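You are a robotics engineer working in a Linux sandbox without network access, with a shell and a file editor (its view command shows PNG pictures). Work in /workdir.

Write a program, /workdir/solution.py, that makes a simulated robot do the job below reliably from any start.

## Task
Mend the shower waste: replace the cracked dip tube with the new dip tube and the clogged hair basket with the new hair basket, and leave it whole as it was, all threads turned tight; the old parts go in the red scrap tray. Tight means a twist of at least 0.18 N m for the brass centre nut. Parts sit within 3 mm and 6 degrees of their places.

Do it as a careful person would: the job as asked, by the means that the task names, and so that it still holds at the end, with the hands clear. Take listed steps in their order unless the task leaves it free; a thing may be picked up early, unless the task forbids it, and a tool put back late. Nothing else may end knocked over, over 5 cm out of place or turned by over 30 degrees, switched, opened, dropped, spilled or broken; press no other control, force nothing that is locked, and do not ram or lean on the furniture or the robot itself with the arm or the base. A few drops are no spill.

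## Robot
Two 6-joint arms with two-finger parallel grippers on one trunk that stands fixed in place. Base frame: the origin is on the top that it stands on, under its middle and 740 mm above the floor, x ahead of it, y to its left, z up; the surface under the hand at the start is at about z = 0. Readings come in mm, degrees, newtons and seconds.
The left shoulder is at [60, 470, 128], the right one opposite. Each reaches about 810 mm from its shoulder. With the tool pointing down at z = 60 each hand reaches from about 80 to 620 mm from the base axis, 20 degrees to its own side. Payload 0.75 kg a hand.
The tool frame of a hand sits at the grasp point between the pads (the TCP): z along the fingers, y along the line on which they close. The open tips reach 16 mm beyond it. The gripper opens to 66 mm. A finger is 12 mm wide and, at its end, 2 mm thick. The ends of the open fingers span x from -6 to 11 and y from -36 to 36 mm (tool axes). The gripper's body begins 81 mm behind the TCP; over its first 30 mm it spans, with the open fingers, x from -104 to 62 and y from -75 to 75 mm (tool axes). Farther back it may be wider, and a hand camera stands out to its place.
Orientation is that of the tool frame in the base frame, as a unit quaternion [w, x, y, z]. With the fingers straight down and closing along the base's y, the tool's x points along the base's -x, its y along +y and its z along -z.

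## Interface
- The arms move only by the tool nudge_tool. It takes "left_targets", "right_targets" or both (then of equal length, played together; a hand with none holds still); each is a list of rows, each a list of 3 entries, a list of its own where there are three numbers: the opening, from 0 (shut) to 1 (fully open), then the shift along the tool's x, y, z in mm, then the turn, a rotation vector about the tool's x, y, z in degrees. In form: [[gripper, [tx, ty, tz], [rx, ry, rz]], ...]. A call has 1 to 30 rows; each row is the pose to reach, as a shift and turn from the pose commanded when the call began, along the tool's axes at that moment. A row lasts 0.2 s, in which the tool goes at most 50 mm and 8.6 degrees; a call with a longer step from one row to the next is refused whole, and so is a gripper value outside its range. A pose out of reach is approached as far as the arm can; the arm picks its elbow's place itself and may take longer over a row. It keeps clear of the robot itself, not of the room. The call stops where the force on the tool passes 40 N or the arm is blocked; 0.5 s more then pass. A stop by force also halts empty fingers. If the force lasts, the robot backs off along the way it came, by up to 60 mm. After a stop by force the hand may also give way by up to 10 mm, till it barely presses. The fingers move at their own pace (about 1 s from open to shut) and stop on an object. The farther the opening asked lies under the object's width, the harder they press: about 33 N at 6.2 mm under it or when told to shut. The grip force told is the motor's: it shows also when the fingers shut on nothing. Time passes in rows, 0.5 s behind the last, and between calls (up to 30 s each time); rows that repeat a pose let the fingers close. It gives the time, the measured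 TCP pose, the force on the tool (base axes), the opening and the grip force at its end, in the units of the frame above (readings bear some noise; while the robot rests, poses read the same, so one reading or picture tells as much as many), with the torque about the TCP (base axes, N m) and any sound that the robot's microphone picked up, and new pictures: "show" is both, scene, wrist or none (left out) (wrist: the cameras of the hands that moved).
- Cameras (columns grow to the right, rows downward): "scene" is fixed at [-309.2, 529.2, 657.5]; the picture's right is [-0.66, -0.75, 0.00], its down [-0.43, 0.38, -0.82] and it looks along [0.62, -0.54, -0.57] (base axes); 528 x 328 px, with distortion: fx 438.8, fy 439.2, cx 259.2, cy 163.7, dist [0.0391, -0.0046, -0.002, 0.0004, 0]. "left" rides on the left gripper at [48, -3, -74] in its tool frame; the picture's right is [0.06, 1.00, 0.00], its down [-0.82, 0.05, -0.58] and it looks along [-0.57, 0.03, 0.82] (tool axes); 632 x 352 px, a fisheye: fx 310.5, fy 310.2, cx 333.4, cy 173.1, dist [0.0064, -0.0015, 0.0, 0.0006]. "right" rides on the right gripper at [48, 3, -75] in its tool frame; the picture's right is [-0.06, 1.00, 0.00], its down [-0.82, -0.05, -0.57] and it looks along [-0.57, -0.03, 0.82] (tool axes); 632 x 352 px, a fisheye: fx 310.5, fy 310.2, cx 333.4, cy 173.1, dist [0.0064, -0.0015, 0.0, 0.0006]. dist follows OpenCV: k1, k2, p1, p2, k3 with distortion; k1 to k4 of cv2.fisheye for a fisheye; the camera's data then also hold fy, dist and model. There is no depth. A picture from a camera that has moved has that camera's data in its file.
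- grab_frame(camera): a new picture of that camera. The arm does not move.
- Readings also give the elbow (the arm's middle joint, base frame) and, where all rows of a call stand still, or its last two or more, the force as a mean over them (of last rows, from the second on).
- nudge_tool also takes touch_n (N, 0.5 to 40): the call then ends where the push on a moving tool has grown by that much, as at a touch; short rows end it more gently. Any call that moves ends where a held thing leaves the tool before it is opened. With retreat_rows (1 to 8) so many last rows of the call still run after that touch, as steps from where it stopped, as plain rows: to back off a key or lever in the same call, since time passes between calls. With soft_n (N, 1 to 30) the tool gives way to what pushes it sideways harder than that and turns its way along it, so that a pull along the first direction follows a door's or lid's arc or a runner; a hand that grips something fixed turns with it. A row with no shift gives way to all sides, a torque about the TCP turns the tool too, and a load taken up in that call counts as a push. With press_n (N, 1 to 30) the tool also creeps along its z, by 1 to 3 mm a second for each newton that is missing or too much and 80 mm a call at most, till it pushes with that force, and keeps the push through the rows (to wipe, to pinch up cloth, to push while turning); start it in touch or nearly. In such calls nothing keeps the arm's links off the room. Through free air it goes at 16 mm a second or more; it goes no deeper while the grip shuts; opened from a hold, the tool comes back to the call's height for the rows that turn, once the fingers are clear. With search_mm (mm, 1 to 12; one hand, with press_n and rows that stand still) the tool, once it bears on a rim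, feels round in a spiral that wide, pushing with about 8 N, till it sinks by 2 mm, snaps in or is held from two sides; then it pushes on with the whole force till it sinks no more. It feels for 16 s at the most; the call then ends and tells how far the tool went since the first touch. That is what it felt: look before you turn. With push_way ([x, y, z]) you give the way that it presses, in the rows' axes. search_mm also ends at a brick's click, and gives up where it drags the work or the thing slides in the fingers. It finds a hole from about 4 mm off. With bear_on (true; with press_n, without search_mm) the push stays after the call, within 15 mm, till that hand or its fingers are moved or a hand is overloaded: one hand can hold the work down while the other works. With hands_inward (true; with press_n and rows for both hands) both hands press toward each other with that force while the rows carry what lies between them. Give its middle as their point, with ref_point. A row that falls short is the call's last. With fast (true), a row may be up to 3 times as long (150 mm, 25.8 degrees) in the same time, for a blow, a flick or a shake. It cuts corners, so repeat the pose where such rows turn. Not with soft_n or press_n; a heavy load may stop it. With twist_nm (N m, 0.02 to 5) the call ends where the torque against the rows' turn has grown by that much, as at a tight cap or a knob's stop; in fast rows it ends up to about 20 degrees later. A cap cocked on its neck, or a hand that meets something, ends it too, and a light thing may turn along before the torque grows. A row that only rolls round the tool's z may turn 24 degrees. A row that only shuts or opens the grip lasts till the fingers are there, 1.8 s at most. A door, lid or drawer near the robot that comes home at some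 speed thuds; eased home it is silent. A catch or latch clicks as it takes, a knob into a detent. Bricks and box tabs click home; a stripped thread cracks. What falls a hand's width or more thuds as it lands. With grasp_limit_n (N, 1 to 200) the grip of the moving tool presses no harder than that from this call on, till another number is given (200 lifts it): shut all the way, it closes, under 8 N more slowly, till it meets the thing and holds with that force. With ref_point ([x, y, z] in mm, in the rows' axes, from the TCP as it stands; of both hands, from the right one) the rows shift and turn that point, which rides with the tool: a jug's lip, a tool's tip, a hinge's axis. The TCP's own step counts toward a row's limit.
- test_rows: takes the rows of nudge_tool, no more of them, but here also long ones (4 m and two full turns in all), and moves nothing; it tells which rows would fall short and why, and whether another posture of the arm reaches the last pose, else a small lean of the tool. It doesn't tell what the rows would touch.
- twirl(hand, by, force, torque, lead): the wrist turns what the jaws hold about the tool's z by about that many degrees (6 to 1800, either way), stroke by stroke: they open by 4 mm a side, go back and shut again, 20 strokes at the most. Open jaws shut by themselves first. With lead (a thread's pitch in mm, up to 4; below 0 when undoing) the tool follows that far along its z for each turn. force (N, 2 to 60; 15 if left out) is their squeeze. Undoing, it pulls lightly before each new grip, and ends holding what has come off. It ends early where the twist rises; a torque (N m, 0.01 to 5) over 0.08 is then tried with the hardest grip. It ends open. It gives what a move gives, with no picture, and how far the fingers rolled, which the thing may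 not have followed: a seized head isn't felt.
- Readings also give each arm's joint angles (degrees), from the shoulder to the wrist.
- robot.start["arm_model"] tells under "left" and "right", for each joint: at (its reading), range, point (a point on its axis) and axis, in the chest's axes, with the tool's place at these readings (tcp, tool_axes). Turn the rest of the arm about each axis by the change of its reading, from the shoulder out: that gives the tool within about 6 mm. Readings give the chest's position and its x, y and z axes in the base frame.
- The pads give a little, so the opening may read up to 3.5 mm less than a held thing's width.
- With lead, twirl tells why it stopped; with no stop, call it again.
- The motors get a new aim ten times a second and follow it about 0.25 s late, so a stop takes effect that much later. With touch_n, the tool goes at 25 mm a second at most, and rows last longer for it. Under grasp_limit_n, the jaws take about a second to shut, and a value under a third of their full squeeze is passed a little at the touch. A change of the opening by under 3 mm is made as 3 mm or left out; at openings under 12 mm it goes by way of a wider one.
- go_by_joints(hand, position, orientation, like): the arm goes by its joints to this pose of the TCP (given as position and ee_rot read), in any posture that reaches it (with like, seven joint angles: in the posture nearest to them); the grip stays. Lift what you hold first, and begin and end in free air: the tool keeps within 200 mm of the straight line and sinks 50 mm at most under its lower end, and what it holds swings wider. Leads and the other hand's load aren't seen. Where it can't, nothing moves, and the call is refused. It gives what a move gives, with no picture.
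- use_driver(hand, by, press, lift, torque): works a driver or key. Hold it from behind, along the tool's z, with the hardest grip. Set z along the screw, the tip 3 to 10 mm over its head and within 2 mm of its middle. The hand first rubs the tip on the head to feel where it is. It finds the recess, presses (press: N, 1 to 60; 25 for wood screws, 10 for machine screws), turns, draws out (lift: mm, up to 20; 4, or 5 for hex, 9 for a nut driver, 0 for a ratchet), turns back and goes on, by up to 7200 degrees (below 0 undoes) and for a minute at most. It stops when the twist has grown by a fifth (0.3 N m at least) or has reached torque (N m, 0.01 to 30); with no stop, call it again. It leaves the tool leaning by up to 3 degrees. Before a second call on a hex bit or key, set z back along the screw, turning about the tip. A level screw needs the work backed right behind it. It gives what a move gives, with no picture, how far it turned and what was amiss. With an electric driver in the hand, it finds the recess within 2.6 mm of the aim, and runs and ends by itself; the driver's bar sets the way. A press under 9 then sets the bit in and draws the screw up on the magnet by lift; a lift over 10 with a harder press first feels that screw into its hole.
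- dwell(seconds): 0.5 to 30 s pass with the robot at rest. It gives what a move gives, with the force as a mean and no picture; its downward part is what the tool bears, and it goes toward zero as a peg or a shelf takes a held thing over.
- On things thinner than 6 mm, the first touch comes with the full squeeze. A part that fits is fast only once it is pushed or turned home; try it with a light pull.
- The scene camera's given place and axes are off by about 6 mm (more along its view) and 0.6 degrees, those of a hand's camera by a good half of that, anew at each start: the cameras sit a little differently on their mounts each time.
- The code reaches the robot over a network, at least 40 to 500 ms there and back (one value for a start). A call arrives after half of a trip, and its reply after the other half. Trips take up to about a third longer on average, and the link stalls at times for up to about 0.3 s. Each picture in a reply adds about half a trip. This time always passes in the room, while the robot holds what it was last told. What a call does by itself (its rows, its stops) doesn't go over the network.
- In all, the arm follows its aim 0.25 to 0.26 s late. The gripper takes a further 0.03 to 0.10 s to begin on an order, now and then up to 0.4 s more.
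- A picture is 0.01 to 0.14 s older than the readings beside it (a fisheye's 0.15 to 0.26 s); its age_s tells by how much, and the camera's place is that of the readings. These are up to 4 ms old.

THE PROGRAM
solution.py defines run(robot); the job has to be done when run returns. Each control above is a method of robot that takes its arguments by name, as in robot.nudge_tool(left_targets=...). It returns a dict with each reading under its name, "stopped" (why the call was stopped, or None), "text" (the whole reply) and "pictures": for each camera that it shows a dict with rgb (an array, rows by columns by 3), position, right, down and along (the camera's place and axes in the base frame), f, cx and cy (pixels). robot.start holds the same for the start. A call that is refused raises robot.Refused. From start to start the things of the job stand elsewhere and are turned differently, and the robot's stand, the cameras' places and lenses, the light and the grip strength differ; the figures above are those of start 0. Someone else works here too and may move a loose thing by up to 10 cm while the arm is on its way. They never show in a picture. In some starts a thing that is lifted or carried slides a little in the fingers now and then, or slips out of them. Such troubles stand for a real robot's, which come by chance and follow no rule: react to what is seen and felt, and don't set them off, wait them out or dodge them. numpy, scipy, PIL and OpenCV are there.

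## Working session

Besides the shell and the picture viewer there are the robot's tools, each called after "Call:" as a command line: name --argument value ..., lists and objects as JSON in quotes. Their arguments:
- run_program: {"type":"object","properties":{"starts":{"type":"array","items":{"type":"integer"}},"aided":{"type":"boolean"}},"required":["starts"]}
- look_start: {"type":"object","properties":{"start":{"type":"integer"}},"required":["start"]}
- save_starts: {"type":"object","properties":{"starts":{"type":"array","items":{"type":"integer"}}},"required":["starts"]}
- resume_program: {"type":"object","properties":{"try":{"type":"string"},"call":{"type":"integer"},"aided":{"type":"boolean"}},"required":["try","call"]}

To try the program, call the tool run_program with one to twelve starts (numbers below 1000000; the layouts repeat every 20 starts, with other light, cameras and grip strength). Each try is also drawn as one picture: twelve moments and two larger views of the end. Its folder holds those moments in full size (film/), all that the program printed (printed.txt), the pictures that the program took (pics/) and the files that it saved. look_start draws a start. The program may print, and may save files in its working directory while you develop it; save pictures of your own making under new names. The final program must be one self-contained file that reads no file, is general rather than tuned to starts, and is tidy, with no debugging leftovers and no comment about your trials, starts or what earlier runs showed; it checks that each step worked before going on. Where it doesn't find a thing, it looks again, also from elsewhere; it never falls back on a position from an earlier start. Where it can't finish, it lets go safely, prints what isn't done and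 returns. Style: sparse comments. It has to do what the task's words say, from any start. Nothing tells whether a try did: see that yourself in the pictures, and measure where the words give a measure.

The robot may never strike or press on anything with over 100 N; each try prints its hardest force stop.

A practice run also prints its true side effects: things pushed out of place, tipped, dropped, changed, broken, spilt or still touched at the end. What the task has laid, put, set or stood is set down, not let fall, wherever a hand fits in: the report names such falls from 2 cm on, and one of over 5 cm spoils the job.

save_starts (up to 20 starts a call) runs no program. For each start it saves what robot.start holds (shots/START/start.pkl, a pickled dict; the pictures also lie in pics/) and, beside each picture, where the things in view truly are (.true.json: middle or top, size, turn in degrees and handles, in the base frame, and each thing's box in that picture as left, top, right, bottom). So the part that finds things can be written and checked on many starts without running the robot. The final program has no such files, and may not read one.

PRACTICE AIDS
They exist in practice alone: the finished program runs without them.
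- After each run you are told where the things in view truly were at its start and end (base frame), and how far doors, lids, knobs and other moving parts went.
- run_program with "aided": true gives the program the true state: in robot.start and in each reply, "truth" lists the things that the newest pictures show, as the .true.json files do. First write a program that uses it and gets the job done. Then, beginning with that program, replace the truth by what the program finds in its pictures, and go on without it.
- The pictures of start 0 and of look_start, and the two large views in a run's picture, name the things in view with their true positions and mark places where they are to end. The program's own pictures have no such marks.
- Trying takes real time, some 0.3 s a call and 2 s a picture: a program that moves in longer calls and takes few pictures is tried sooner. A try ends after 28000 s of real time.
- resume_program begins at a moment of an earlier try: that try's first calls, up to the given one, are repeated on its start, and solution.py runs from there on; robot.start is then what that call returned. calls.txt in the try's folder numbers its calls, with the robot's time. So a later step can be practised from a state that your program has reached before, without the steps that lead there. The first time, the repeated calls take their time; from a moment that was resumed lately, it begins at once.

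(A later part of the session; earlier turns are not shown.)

```bash
cd /workdir && ls . src dev && cat src/a_head.py src/b_vision.py
```

```text
.:
__pycache__
dev
pics
runs
shots
solution.py
src
start0

dev:
b.sh
base.py
cam.py
crop.py
e1.py
e10.py
e11.py
e12.py
e13.py
e14.py
e15.py
e16.py
e17.py
e18.py
e19.py
e2.py
e20.py
e21.py
e22.py
e23.py
e3.py
e4.py
e5.py
e6.py
e7.py
e8.py
e9.py
fing.py
geo.py
ins.py
kin.py
log.py
ls.py
mk.sh
mont.py
show.py
t_ground.py
vis.py

src:
a_head.py
b_vision.py
c_arm.py
d_job.py
"""Mends a shower waste: takes it apart, swaps the dip tube and the hair basket, and builds it up again.

All parts are round, so they are found by fitting their circular edges to the hand cameras' pictures.
The arms first calibrate themselves on the waste. The nearer one works the cover and the nut while the other holds
the body down; the right one clears away the old parts and the left one brings the new.
"""
from contextlib import suppress
from functools import lru_cache

import cv2
import numpy as np
from scipy.optimize import least_squares
from scipy.spatial.transform import Rotation

UP = np.array([0.0, 0.0, 1.0])


def unit(v):
    v = np.asarray(v, float)
    return v / np.linalg.norm(v)


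def norm(v):
    return float(np.linalg.norm(v))


def angle(a, b):
    return float(np.degrees(np.arccos(np.clip(unit(a) @ unit(b), -1, 1))))


def turn(vector):
    return Rotation.from_rotvec(vector, degrees=True).as_matrix()


def turn_of(matrix):
    return Rotation.from_matrix(matrix).as_rotvec(degrees=True)


def swing(a, b):
    """The least rotation that takes direction a to b."""
    c = np.cross(a, b)
    return turn(unit(c) * angle(a, b)) if norm(c) > 1e-9 else np.eye(3)


def frame(z, y):
    z = unit(z)
    y = unit(y - z * (y @ z))
    return np.column_stack([np.cross(y, z), y, z])


def heading(degrees):
    return np.array([np.cos(np.radians(degrees)), np.sin(np.radians(degrees)), 0.0])


def bearing(v):
    return float(np.degrees(np.arctan2(v[1], v[0])))


def down(yaw, tilt=0.0):
    """Fingers down, the hand camera looking toward the given bearing; tilt swings the tips that way."""
    return turn(-tilt * heading(yaw + 90)) @ frame(-UP, heading(yaw + 90))


class Shape:
    """A round part: edges (radius, height, +1 if lighter inside, -1 if outside, else 0) and solids (r0, r1, z0, z1)."""

    def __init__(self, edges, solids):
        self.edges, self.solids = edges, solids
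        self.radius = max(s[1] for s in solids)
        self.height = max(s[3] for s in solids)

    def carrying(self, other, z, seen=True):
        edges = [(r, h + z, s) for r, h, s in other.edges] if seen else []
        return Shape(self.edges + edges, self.solids + [(a, b, c + z, d + z) for a, b, c, d in other.solids])


BODY = Shape([(66, 74.5, 0), (66, 68.6, 0), (54.4, 0, 0)],
             [(50.2, 66, 68.6, 74.5), (50.2, 54.4, 0, 68.6), (0, 54.4, 0, 4), (0, 4, 4, 89)])
TUBE = Shape([(49.5, 37, 1), (24, 48, 1), (20.3, 48, -1)], [(20.3, 49.5, 34, 37), (20.3, 24, 0, 48)])
BASKET = Shape([(24.5, 30, 0), (16.7, 30, -1), (8, 30, 1), (4.3, 30, -1), (18.9, 0, 0)],
               [(16.7, 24.5, 21, 30), (16.7, 18.9, 0, 21), (4.3, 8, 0, 30)])
OLD_BASKET = Shape([(24.5, 30, 0), (16.7, 30, -1), (24.5, 21, 0)], [(0, 24.5, 21, 30), (0, 18.9, 0, 21)])
NUT = Shape([(13.4, 14, 0), (13.4, 3, 0)], [(0, 13.4, 3, 14), (0, 8, 0, 3)])
COVER = Shape([(58, 27.1, 0), (58, 7.7, 0), (10.8, 45.3, 0)],
              [(0, 58, 25.8, 27.1), (0, 30, 27, 30), (0, 58, 7.7, 9), (0, 48, 0, 7.7), (0, 10.8, 27, 45.3)])
SHUT = BODY.carrying(COVER, 67)

CELL = 4
CELLS = np.dstack(np.mgrid[-160:600:CELL, -600:600:CELL]).astype(float)


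class Pose:
    """Where a round part is: the middle of its foot, its axis, and how well it was seen."""

    def __init__(self, foot, axis=UP, score=0.0, seen=0.0):
        self.foot, self.axis, self.score, self.seen = np.array(foot, float), unit(axis), score, seen

    def at(self, height):
        return self.foot + self.axis * height

    def raised(self, height):
        return Pose(self.at(height), self.axis)

    def offset(self, point):
        """How far a point lies beside the axis, and how far along it."""
        along = float((point - self.foot) @ self.axis)
        return norm(point - self.at(along)), along


def hidden(points, eye, shape, pose, margin=-0.3):
    """Which points the shape's solids hide from the eye."""
    axes = swing(UP, pose.axis)
    p, e = (points - pose.foot) @ axes, (eye - pose.foot) @ axes
    d = e - p
    dz = np.where(abs(d[:, 2]) < 1e-6, 1e-6, d[:, 2])
    nearest = -(p[:, :2] * d[:, :2]).sum(1) / np.maximum((d[:, :2] ** 2).sum(1), 1e-9)
    out = np.zeros(len(p), bool)
    for r0, r1, z0, z1 in shape.solids:
        t = np.clip(np.sort([(z0 - margin - p[:, 2]) / dz, (z1 + margin - p[:, 2]) / dz], axis=0), 0, 1)
        r = [np.linalg.norm(p[:, :2] + d[:, :2] * k[:, None], axis=1) for k in (t[0], t[1], np.clip(nearest, *t))]
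        out |= (t[1] > t[0]) & (r[2] < r1 + margin) & (np.maximum(r[0], r[1]) > r0 - margin)
    return out


def circle(pose, radius, height):
    a = np.linspace(0, 2 * np.pi, 60)
    return pose.foot + np.column_stack([radius * np.cos(a), radius * np.sin(a), np.full(60, height)]) @ swing(UP, pose.axis).T


def tints(lab):
    return lab[..., 1:] / (lab[..., :1] + 16)


def sample(image, uv):
    flat = uv.reshape(-1, uv.shape[-2], 2).astype(np.float32)
    out = cv2.remap(image, flat[..., 0], flat[..., 1], cv2.INTER_LINEAR, borderMode=cv2.BORDER_REPLICATE)
    return out.reshape(uv.shape[:-1] + image.shape[2:])


class View:
    """A picture of a hand camera, taken from eye; the columns of axes are its right, down and forward."""

    def __init__(self, picture, eye, axes):
        self.rgb, self.eye, self.axes = picture['rgb'], eye, axes
        self.focal = np.array([picture['f'], picture['fy']])
        self.middle = np.array([picture['cx'], picture['cy']])
        self.dist = picture['dist']
        self.free = np.ones(self.rgb.shape[:2], np.uint8)
        self.free[:3] = self.free[-3:] = self.free[:, :3] = self.free[:, -3:] = 0
        lab = cv2.cvtColor(self.rgb.astype(np.float32) / 255, cv2.COLOR_RGB2Lab)
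        self.lab = np.dstack([cv2.GaussianBlur(lab[..., k], (0, 0), s) for k, s in enumerate((0.7, 1.0, 1.0))])

    def pixels(self, q):
        r = np.maximum(np.hypot(q[..., 0], q[..., 1]), 1e-9)
        t = np.minimum(np.arctan2(r, q[..., 2]), 1.5)
        k, t2 = self.dist, t * t
        bent = t * (1 + t2 * (k[0] + t2 * (k[1] + t2 * (k[2] + t2 * k[3]))))
        return q[..., :2] * (bent / r)[..., None] * self.focal + self.middle

    def project(self, points):
        return self.pixels((points - self.eye) @ self.axes)

    def index(self, uv):
        h, w = self.free.shape
        return np.clip(uv[..., 1] + 0.5, 0, h - 1).astype(int), np.clip(uv[..., 0] + 0.5, 0, w - 1).astype(int)

    def block(self, outline):
        cv2.fillPoly(self.free, [np.round(self.project(outline)).astype(np.int32)], 0)

    def hide(self, shape, pose):
        rims = np.vstack([circle(pose, r + 2, z) for _, r, *heights in shape.solids for z in heights])
        cv2.fillConvexPoly(self.free, cv2.convexHull(np.round(self.project(rims)).astype(np.int32)), 0)

    @lru_cache(maxsize=2)
    def edge_maps(self, blur):
        """Edge strength for 16 directions: either way, and getting darker along the direction."""
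        gx, gy = (cv2.Sobel(self.lab, cv2.CV_32F, k, 1 - k, scale=0.25) for k in (1, 0))
        total = (gx * gx + gy * gy).sum(2) + 1e-3
        disc = cv2.getStructuringElement(cv2.MORPH_ELLIPSE, (2 * blur + 1, 2 * blur + 1))
        maps = np.zeros((32,) + self.free.shape, np.uint8)
        for k in range(8):
            g = gx * float(np.cos(k * np.pi / 8)) + gy * float(np.sin(k * np.pi / 8))
            power = (g * g).sum(2)
            strength = (255 * power / (power + 16) * (power / total) ** 2).astype(np.uint8)
            for slot, part in ((k, strength), (16 + k, strength * (g[..., 0] < 0)), (24 + k, strength * (g[..., 0] > 0))):
                maps[slot] = np.where(self.free, cv2.GaussianBlur(cv2.dilate(part, disc), (0, 0), 0.5 * blur), 64)
            maps[8 + k] = maps[k]
        return maps

    def outline(self, shape, pose, others=(), pitch=3.0):
        """Unhidden points of the shape's edges in its own axes, with their normals in the picture and their signs."""
        axes, scale = swing(UP, pose.axis), self.focal[0] / norm(pose.at(shape.height / 2) - self.eye)
        points, tangents, signs = [], [], []
        for r, z, sign in shape.edges:
            a = np.linspace(0, 2 * np.pi, int(np.clip(2 * np.pi * r * scale / pitch, 10, 450 / pitch)), endpoint=False)
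            points.append(np.column_stack([r * np.cos(a), r * np.sin(a), np.full(len(a), z)]))
            tangents.append(np.column_stack([-np.sin(a), np.cos(a), 0 * a]))
            signs.append(np.full(len(a), sign))
        points, tangents, signs = np.vstack(points), np.vstack(tangents), np.concatenate(signs)
        world = pose.foot + points @ axes.T
        keep = ~hidden(world, self.eye, shape, pose)
        for other, where in others:
            keep &= ~hidden(world, self.eye, other, where, 1.5)
        t = self.project(world + 0.1 * tangents @ axes.T) - self.project(world)
        normals = np.column_stack([-t[:, 1], t[:, 0]]) / np.maximum(np.linalg.norm(t, axis=1), 1e-9)[:, None]
        return points[keep], normals[keep], signs[keep]

    def candidates(self, shape, pose, spread, depth, others=(), count=3):
        """The best matches of the outline on a grid of places round the pose."""
        points, normals, signs = self.outline(shape, pose, others, 7.0)
        if len(points) < 8:
            return []
        ray = pose.at(shape.height) - self.eye
        blur = 2 if spread * self.focal[0] / norm(ray) > 20 else 1
        step = norm(ray) / self.focal[0] * (blur + 1)
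        n, m = int(np.ceil(spread / step)), int(np.ceil(depth / (step * norm(ray) / shape.radius / 1.5)))
        grid = np.mgrid[-n:n + 1, -n:n + 1, -m:m + 1].reshape(3, -1).T * [step, step, depth / max(m, 1)]
        shifts = grid * [1, 1, 0] + grid[:, 2:] * ray / max(abs(ray[2]), 0.5 * norm(ray))
        sector = np.round(np.arctan2(normals[:, 1], normals[:, 0]) / (np.pi / 8)).astype(int)
        slot = np.where(signs == 0, sector % 16, 16 + (sector + 8 * (signs < 0)) % 16)
        q = ((pose.foot + points @ swing(UP, pose.axis).T - self.eye) @ self.axes).astype(np.float32)
        rows, cols = self.index(self.pixels(q + (shifts @ self.axes).astype(np.float32)[:, None]))
        scores = self.edge_maps(blur)[slot, rows, cols].mean(1)
        found = []
        for _ in range(count):
            k = scores.argmax()
            found.append(Pose(pose.foot + shifts[k], pose.axis, float(scores[k])))
            scores[(abs(grid - grid[k]) <= [1.5 * step, 1.5 * step, 1.01 * depth / max(m, 1)]).all(1)] = 0
        return found

    def snap(self, uv, normals, signs, span):
        """How far along its normal the likeliest edge lies from each point, and its strength from 0 to 1."""
        s = np.arange(-span - 1.5, span + 1.6, 0.5)
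        lab = sample(self.lab, uv[:, None] + normals[:, None] * s[:, None])
        g, s = lab[:, 4:] - lab[:, :-4], s[2:-2]
        size = np.linalg.norm(g, axis=2) * (g[..., 0] * signs[:, None] <= 0)
        left, mid, right = size[:, :-2], size[:, 1:-1], size[:, 2:]
        worth = mid / (mid + 8) * (mid >= left) * (mid >= right) * np.exp(-0.5 * (s[1:-1] / span) ** 2)
        i, k = np.arange(len(uv)), worth.argmax(1)
        a, b, c = left[i, k], mid[i, k], right[i, k]
        fine = 0.25 * (c - a) / np.maximum(2 * b - a - c, 1e-3)
        return s[1:-1][k] + np.clip(fine, -0.25, 0.25), b * b / (b * b + 9) * (worth[i, k] > 0)

    def refine(self, shape, pose, prior, lean, depth, others=(), spans=(5, 4, 3, 2.5, 2, 1.5, 1.5)):
        """Draws the outline onto the picture's edges; lean and depth tell how far the prior may be off."""
        foot, axis, half = pose.foot, pose.axis, shape.height
        for span in spans:
            points, normals, signs = self.outline(shape, Pose(foot, axis), others)
            total, axes = len(points), swing(UP, axis)
            arms = (points - UP * half) @ axes.T
            world = foot + axis * half + arms
            keep = self.free[self.index(self.project(world))] > 0
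            if keep.sum() < 15:
                return Pose(foot, axis)
            arms, world, normals, signs = arms[keep], world[keep], normals[keep], signs[keep]
            uv = self.project(world)
            gap, strength = self.snap(uv, normals, signs, span)
            pull = np.column_stack([((self.project(world + 0.1 * e) - uv) * normals).sum(1) * 10 for e in np.eye(3)])
            jacobian = np.column_stack([pull, np.cross(arms, pull) @ axes[:, :2] * np.pi / 180])
            stiff = np.array([1e-3, 1e-3, 4 / depth ** 2, 4 / lean ** 2, 4 / lean ** 2])
            back = np.r_[prior.at(half) - foot - axis * half, turn_of(swing(axis, prior.axis)) @ axes[:, :2]]
            x = np.zeros(5)
            for width in (span, span / 2, span / 3, span / 3):
                w = strength / (1 + ((gap - jacobian @ x) / width) ** 2) ** 2
                x = np.linalg.solve(jacobian.T @ (jacobian * w[:, None]) + np.diag(stiff), jacobian.T @ (w * gap) + stiff * back)
            top = foot + axis * half + x[:3]
            axis = turn(axes[:, :2] @ x[3:]) @ axis
            foot = top - axis * half
        hits = strength * np.exp(-0.5 * ((gap - jacobian @ x) / 0.7) ** 2)
        return Pose(foot, axis, float(hits.sum() / (len(hits) + 8)), len(hits) / total)

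    def fit(self, shape, prior, spread=12.0, depth=8.0, lean=3.0, others=(), tries=4):
        """The best pose of the shape within about spread of the prior; a wide area is searched tile by tile."""
        n = max(0, int(np.ceil((spread - 30) / 50)))
        found = []
        for tile in np.mgrid[-n:n + 1, -n:n + 1, 0:1].reshape(3, -1).T * 50.0:
            if norm(tile) < spread + 30:
                found += self.candidates(shape, Pose(prior.foot + tile, prior.axis), 26 if n else spread, depth, others)
        found = sorted(found, key=lambda p: -p.score)[:tries + n] + [prior]
        fits = [self.refine(shape, p, prior, lean, depth, others) for p in found]
        return max(fits, key=lambda p: p.score * min(1, p.seen / 0.4))

    def tint(self, pose, radius, height):
        """The median colour, regardless of brightness, on a circle of the part."""
        at = self.index(self.project(circle(pose, radius, height)))
        free = self.free[at] > 0
        return np.median(tints(self.lab[at][free]), axis=0) if free.sum() > 5 else np.full(2, 9.0)

    def ground(self, z):
        """The colours that the picture shows on a level plane, cell by cell, with weights that favour a steep view."""
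        points = np.dstack([CELLS, np.full(CELLS.shape[:2], z)])
        at, rays = self.index(self.project(points)), points - self.eye
        rays /= np.linalg.norm(rays, axis=2)[..., None]
        return self.lab[at], self.free[at] * (rays[..., 2] < -0.4) * (rays @ self.axes[:, 2] > 0.55) * rays[..., 2] ** 6


def find_tray(views, last=None):
    """The red tray's middle and the bearing of its long side, or None."""
    votes, weights = np.zeros((2,) + CELLS.shape[:2], np.float32)
    for view in views:
        lab, weight = view.ground(14)
        red = (tints(lab)[..., 0] > 0.35) & (lab[..., 1] > 0.7 * lab[..., 2])
        weight *= red | (lab[..., 0] > 20)
        votes += weight * np.where(red, 1, -0.7)
        weights += weight
    votes /= np.maximum(weights, 1e-6)
    best, found = 300, None
    for way in np.arange(-90, 90, 3.0) + (last[1] if last else 0):
        inside = (abs(np.mgrid[-40:41, -40:41].transpose(1, 2, 0) * CELL @ turn(way * UP)[:2, :2]) < [122, 102]).all(2)
        score = cv2.filter2D(votes, -1, inside.astype(np.float32), borderType=cv2.BORDER_CONSTANT)
        if last:
            score -= 0.5 * (np.linalg.norm(CELLS - last[0][:2], axis=2) + 2 * abs(way - last[1]))
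        if score.max() > best:
            best, found = score.max(), (np.r_[CELLS.reshape(-1, 2)[score.argmax()], 4], way)
    return found


def find_room(views):
    """For each cell, how far the bare table top reaches round it; the top has the commonest colour."""
    labs, weights = (np.array(a) for a in zip(*(view.ground(0) for view in views)))
    weights *= labs[..., 0] > 18
    tint = tints(labs)
    top = np.median(tint[(weights > 0) & (CELLS[..., 0] < 150)], axis=0)
    bare = (weights * np.where(np.linalg.norm(tint - top, axis=3) < 0.08, 1, -1)).sum(0) > 0
    bare = cv2.medianBlur(bare.astype(np.uint8), 5)
    return cv2.distanceTransform(np.pad(bare, 1), cv2.DIST_L2, 5)[1:-1, 1:-1] * CELL


FINGER = np.array([[-8.74, 0, -25], [-1.86, 0, 16.6], [8.63, 0, 16.6], [16.0, 6.6, -12]])
FINGER_SHADOW = np.array([[-19, -1, -75], [-10, -1, -25], [-2.8, -1, 17.6], [9.6, -1, 17.6], [17, 6, -10], [23, 12, -30],
                          [27, 30, -38], [27, 70, -40], [-5, 70, -75]])


def finger_points(outline, width, side, steps):
    points = np.vstack([a + (b - a) * t[:, None] for a, b, t in zip(outline, outline[1:], steps)])
    return (points + [0, width / 2, 0]) * [1, side, 1]


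def camera_mount(picture, position, axes, width):
    """The camera's place and axes in the tool frame, from the outline of the open fingers, and the share that matched."""
    given = Rotation.from_matrix(np.column_stack([picture[k] for k in ('right', 'down', 'along')])).as_matrix()
    view = View(picture, (picture['position'] - position) @ axes, axes.T @ given)
    steps = [np.linspace(0, 0.95, 16), np.linspace(0.2, 0.8, 8), np.linspace(0.1, 1, 16)]
    ends = [np.vstack([finger_points(FINGER, width, s, [t + d for t in steps]) for s in (1, -1)]) for d in (0, 0.01)]
    q, ahead = ((p - view.eye) @ view.axes for p in ends)

    def seen(x, points=q):
        return view.pixels((points - x[:3]) @ turn(x[3:]))

    t = seen(np.zeros(6), ahead) - seen(np.zeros(6))
    normals = np.column_stack([t[:, 1], -t[:, 0]]) / np.linalg.norm(t, axis=1)[:, None] * np.repeat([1, -1], 40)[:, None]
    light = np.log(cv2.GaussianBlur(view.rgb.max(2).astype(np.float32), (0, 0), 0.7) + 10)
    grid = np.mgrid[-7:7.1:0.7, -7:7.1:0.7, -21:21.1:1.5].reshape(3, -1).T
    uv = view.pixels(q - grid[:, None])
    contrast = np.clip(sample(light, uv + 2.5 * normals) - sample(light, uv - 2.5 * normals), -0.6, 0.6)
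    x = np.r_[grid[contrast.mean(1).argmax()], 0, 0, 0]
    stiff = np.array([0.01, 0.01, 0.01, 3, 3, 3])
    for span in (5, 3, 2, 1.5, 1.5):
        uv = seen(x)
        gap, strength = view.snap(uv, normals, np.full(len(uv), -1), span)
        jacobian = np.column_stack([((seen(x + 0.01 * e) - uv) * normals).sum(1) * 100 for e in np.eye(6)])
        w = strength / (1 + (2 * gap / span) ** 2)
        x += np.linalg.solve(jacobian.T @ (jacobian * w[:, None]) + np.diag(stiff), jacobian.T @ (w * gap) - stiff * x)
    return view.eye + view.axes @ x[:3], view.axes @ turn(x[3:]), float(np.mean((abs(gap) < 0.8) & (strength > 0.3)))


def mask_fingers(view, position, axes, width):
    steps = [np.linspace(0, 1, 6)] * len(FINGER_SHADOW)
    for side in (1, -1):
        view.block(position + finger_points(FINGER_SHADOW, width, side, steps) @ axes.T)
```

```bash
cd /workdir && cat src/c_arm.py
```

```text
JOINTS = [0, 1, 3, 4, 5, 6]
STIFFNESS = np.array([0.75, 4.6, 4.0, 0.17, 0.65, 0.18])  # N m per degree
SAG = np.array([0.0, -1.1, -0.38, 0.0, -0.05, 0.0])
REACH, HAND = 580.0, 200.0  # shoulder to wrist with the elbow still bent; wrist to TCP


class Trouble(Exception):
    """The job cannot go on."""


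class Retry(Exception):
    """The step has to be begun again."""


class Lost(Exception):
    """Names an arm and a part that is not where that arm should have it."""


class Arm:
    """One arm, in calibrated poses. Its joints stick, so their aims lead them by the play that friction leaves."""

    def __init__(self, robot, name):
        self.robot, self.name = robot, name
        model, chest = robot.start['arm_model'][name], np.array(robot.start['chest position'])
        self.zero = np.array(model['at'])[JOINTS]
        self.pivots = np.array(model['point'])[JOINTS] + chest
        self.spindles = np.array([unit(model['axis'][j]) for j in JOINTS])
        self.tool = chest + model['tcp'], Rotation.from_matrix(np.array(model['tool_axes']).T).as_matrix()
        self.shoulder = self.pivots[1]
        self.side = np.sign(self.shoulder[1])
        self.offsets, self.lead, self.grip = np.zeros(6), np.zeros(6), 1.0
        self.load = self.hold = None
        self.read(robot.start)
        self.eye, self.gaze, _ = camera_mount(robot.start['pictures'][name], self.position, self.axes, self.width)

    def read(self, reply):
        """Joint angles and pose are both rounded, so the two readings are merged."""
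        w, x, y, z = reply[self.name + '_ee_rot']
        joints = np.array(reply[self.name + '_joint angles'])[JOINTS]
        position, axes, jacobian = self.kinematics(joints)
        error = np.r_[reply[self.name + '_position'] - position, turn_of(Rotation.from_quat([x, y, z, w]).as_matrix() @ axes.T)]
        weighted = jacobian.T * [0.2, 0.2, 0.2, 1, 1, 1]
        self.joints = joints + self.offsets + np.linalg.solve(weighted @ jacobian + np.eye(6), weighted @ error)
        self.position, self.axes, _ = self.kinematics(self.joints)
        self.width, self.reply = reply[self.name + '_width'], reply
        return reply

    def kinematics(self, joints):
        """The TCP's position and axes, and their change per degree of each joint."""
        steps = turn(self.spindles * (joints - self.zero)[:, None])
        rotation, shift, spindles, pivots = np.eye(3), np.zeros(3), [], []
        for step, spindle, pivot in zip(steps, self.spindles, self.pivots):
            spindles.append(rotation @ spindle)
            pivots.append(rotation @ pivot + shift)
            rotation = rotation @ step
            shift = pivots[-1] - rotation @ pivot
        position = rotation @ self.tool[0] + shift
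        jacobian = np.hstack([np.radians(np.cross(spindles, position - np.array(pivots))), spindles]).T
        return position, rotation @ self.tool[1], jacobian

    def solve(self, position, axes, joints):
        for _ in range(12):
            p, a, jacobian = self.kinematics(joints)
            error = np.r_[position - p, turn_of(axes @ a.T)]
            step = np.linalg.solve(jacobian.T @ jacobian + 0.01 * np.eye(6), jacobian.T @ error)
            joints = joints + step / max(1, abs(step).max() / 25)
            if abs(jacobian @ step).max() < 0.05:
                break
        return joints

    def toward(self, point):
        return bearing(point - self.shoulder)

    def reaches(self, position, axes):
        return norm(position - HAND * axes[:, 2] - self.shoulder) < REACH

    def slant(self, position):
        """The least tilt of the fingers away from the shoulder with which the arm reaches this far."""
        return next((t for t in range(0, 40, 2) if self.reaches(position, down(self.toward(position), t))), 40)

    def move(self, position=None, axes=None, grip=None, force=None, pace=22.0, **options):
        """Goes straight to a pose. With force, it expects to meet something there and bears on it with that many N."""
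        position = self.position if position is None else np.array(position, float)
        axes = self.axes if axes is None else axes
        self.grip = self.grip if grip is None else grip
        shift, twist = position - self.position, turn_of(axes @ self.axes.T)
        count = int(np.ceil(max(norm(shift) / pace, norm(twist) / 4.5))) + 2
        joints, lead, bias = self.joints, self.lead, SAG - self.offsets
        aims = [self.kinematics(joints + bias + lead)[:2]]
        for k in range(1, count + 1):
            share = np.sin(k / count * np.pi / 2)
            place = self.position + share * shift
            before, joints = joints, self.solve(place, turn(share * twist) @ self.axes, joints)
            play = np.array([0.15, 0.0016 * norm((place - self.shoulder)[:2]), 0.37, 0.1, 0.15, 0.15])
            if force is None:
                lead = np.clip(np.clip(lead, -play, play) + 15 * play * (joints - before), -play, play)
            else:
                strain = np.degrees(self.kinematics(joints)[2][:3].T @ force) / 1000 / STIFFNESS
                goal = strain + play * np.clip(5 * (joints - self.joints + strain), -1, 1)
                lead = self.lead + share * (goal - self.lead)
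            aims.append(self.kinematics(joints + bias + lead)[:2])
        start = self.joints
        reply = self.send(aims, **options)
        self.lead = joints + lead - self.joints
        if reply['stopped']:
            self.lead = np.zeros(6)
        elif force is None:
            slid = (abs(self.joints - start) > 0.2) & (lead * (self.joints - start) > 0.9 * play * abs(self.joints - start))
            self.lead = np.clip(self.lead + 0.6 * slid * (lead - self.lead), -play - 0.2, play + 0.2)
        if self.load:
            if reply['stopped']:
                self.rest()
            if self.width < self.load.width - 8:
                part, self.load = self.load, None
                part.pose = self.held()
                raise Lost(self, part)
        return reply

    def send(self, aims, **options):
        path = aims[:1]
        for position, axes in aims[1:]:
            p, a = path[-1]
            twist = turn_of(axes @ a.T)
            count = int(max(norm(position - p) / 45, norm(twist) / 8)) + 1
            path += [(p + (position - p) * k / count, turn(twist * k / count) @ a) for k in range(1, count + 1)]
        for first in range(0, len(path) - 1, 30):
            p, a = path[first]
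            rows = [[self.grip, ((q - p) @ a).tolist(), turn_of(a.T @ b).tolist()] for q, b in path[first + 1:first + 31]]
            if self.read(self.robot.nudge_tool(**{self.name + '_targets': rows}, **options))['stopped']:
                break
        return self.reply

    def rest(self, grip=None, **options):
        """Keeps the aims as they are; the fingers may move."""
        self.grip = self.grip if grip is None else grip
        aim = self.joints + self.lead
        self.read(self.robot.nudge_tool(**{self.name + '_targets': [[self.grip, [0, 0, 0], [0, 0, 0]]]}, **options))
        self.lead = aim - self.joints
        return self.reply

    def roll(self, degrees, grip=None, step=20.0, **options):
        """Turns the wrist alone, once the fingers have moved; clockwise from above is positive."""
        count, aim = int(np.ceil(abs(degrees) / step)), self.joints + self.lead
        self.grip = self.grip if grip is None else grip
        rows = [[self.grip, [0, 0, 0], [0, 0, degrees * k / count]] for k in range(grip is None, count + 1)]
        self.read(self.robot.nudge_tool(**{self.name + '_targets': rows}, **options))
        self.lead = np.r_[(aim - self.joints)[:5], 0] * (not self.reply['stopped'])
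        return self.reply

    def twist(self):
        return self.reply[self.name + '_wrist_torque'][2]

    def settle(self, position, axes, within=1.0, height=1.5, tries=6):
        """Moves and corrects until the TCP is that near, sideways and in height."""
        for _ in range(tries):
            self.move(position, axes)
            miss = self.position - position
            if norm(miss[:2]) < within and abs(miss[2]) < height and norm(turn_of(axes @ self.axes.T)) < 1.2:
                return True
        return False

    def held(self):
        return Pose(self.position + self.axes @ self.hold.foot, self.axes @ self.hold.axis)

    def keep(self, pose):
        self.hold = Pose((pose.foot - self.position) @ self.axes, pose.axis @ self.axes)

    def placing(self, foot, yaw):
        """The tool's pose that has the held part stand upright there."""
        axes = down(yaw, np.degrees(np.arctan2(-self.hold.axis[0], -self.hold.axis[2])))
        axes = swing(axes @ self.hold.axis, UP) @ axes
        return foot - axes @ self.hold.foot, axes

    def look(self):
        picture = self.rest(show='wrist')['pictures'][self.name]
        view = View(picture, self.position + self.axes @ self.eye, self.axes @ self.gaze)
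        mask_fingers(view, self.position, self.axes, self.width)
        return view


def calibrate(arms, sightings):
    """Finds the joints' offsets from sightings (arm, joints, middle and axis in the tool frame) of the shut waste."""

    def misfit(x):
        rows = [x[:18] / np.tile([1, 1, 1, 2, 2, 2, 0.5, 0.5, 0.5], 2) * 0.6]
        for arm, joints, middle, axis in sightings:
            own = x[9 * arms.index(arm):][:9]
            position, axes, _ = arm.kinematics(joints + own[:6])
            axes = axes @ turn(own[6:])
            rows.append(np.r_[position + axes @ middle - np.r_[x[18:], 90], np.degrees(axes @ axis)[:2] * 1.5]
                        * 130 / norm(middle - arm.eye))
        return np.concatenate(rows)

    guess = np.median([arm.kinematics(q)[0] + arm.kinematics(q)[1] @ middle for arm, q, middle, _ in sightings], axis=0)
    x = least_squares(misfit, np.r_[np.zeros(18), guess[:2]], loss='soft_l1', f_scale=3).x
    x = least_squares(misfit, x, loss='cauchy', f_scale=1.5).x
    for arm, own in zip(arms, (x[:9], x[9:18])):
        arm.offsets = arm.offsets + own[:6]
        arm.eye, arm.gaze = turn(own[6:]) @ arm.eye, turn(own[6:]) @ arm.gaze
        arm.read(arm.reply)
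    return Pose(np.r_[x[18:], 0])
```

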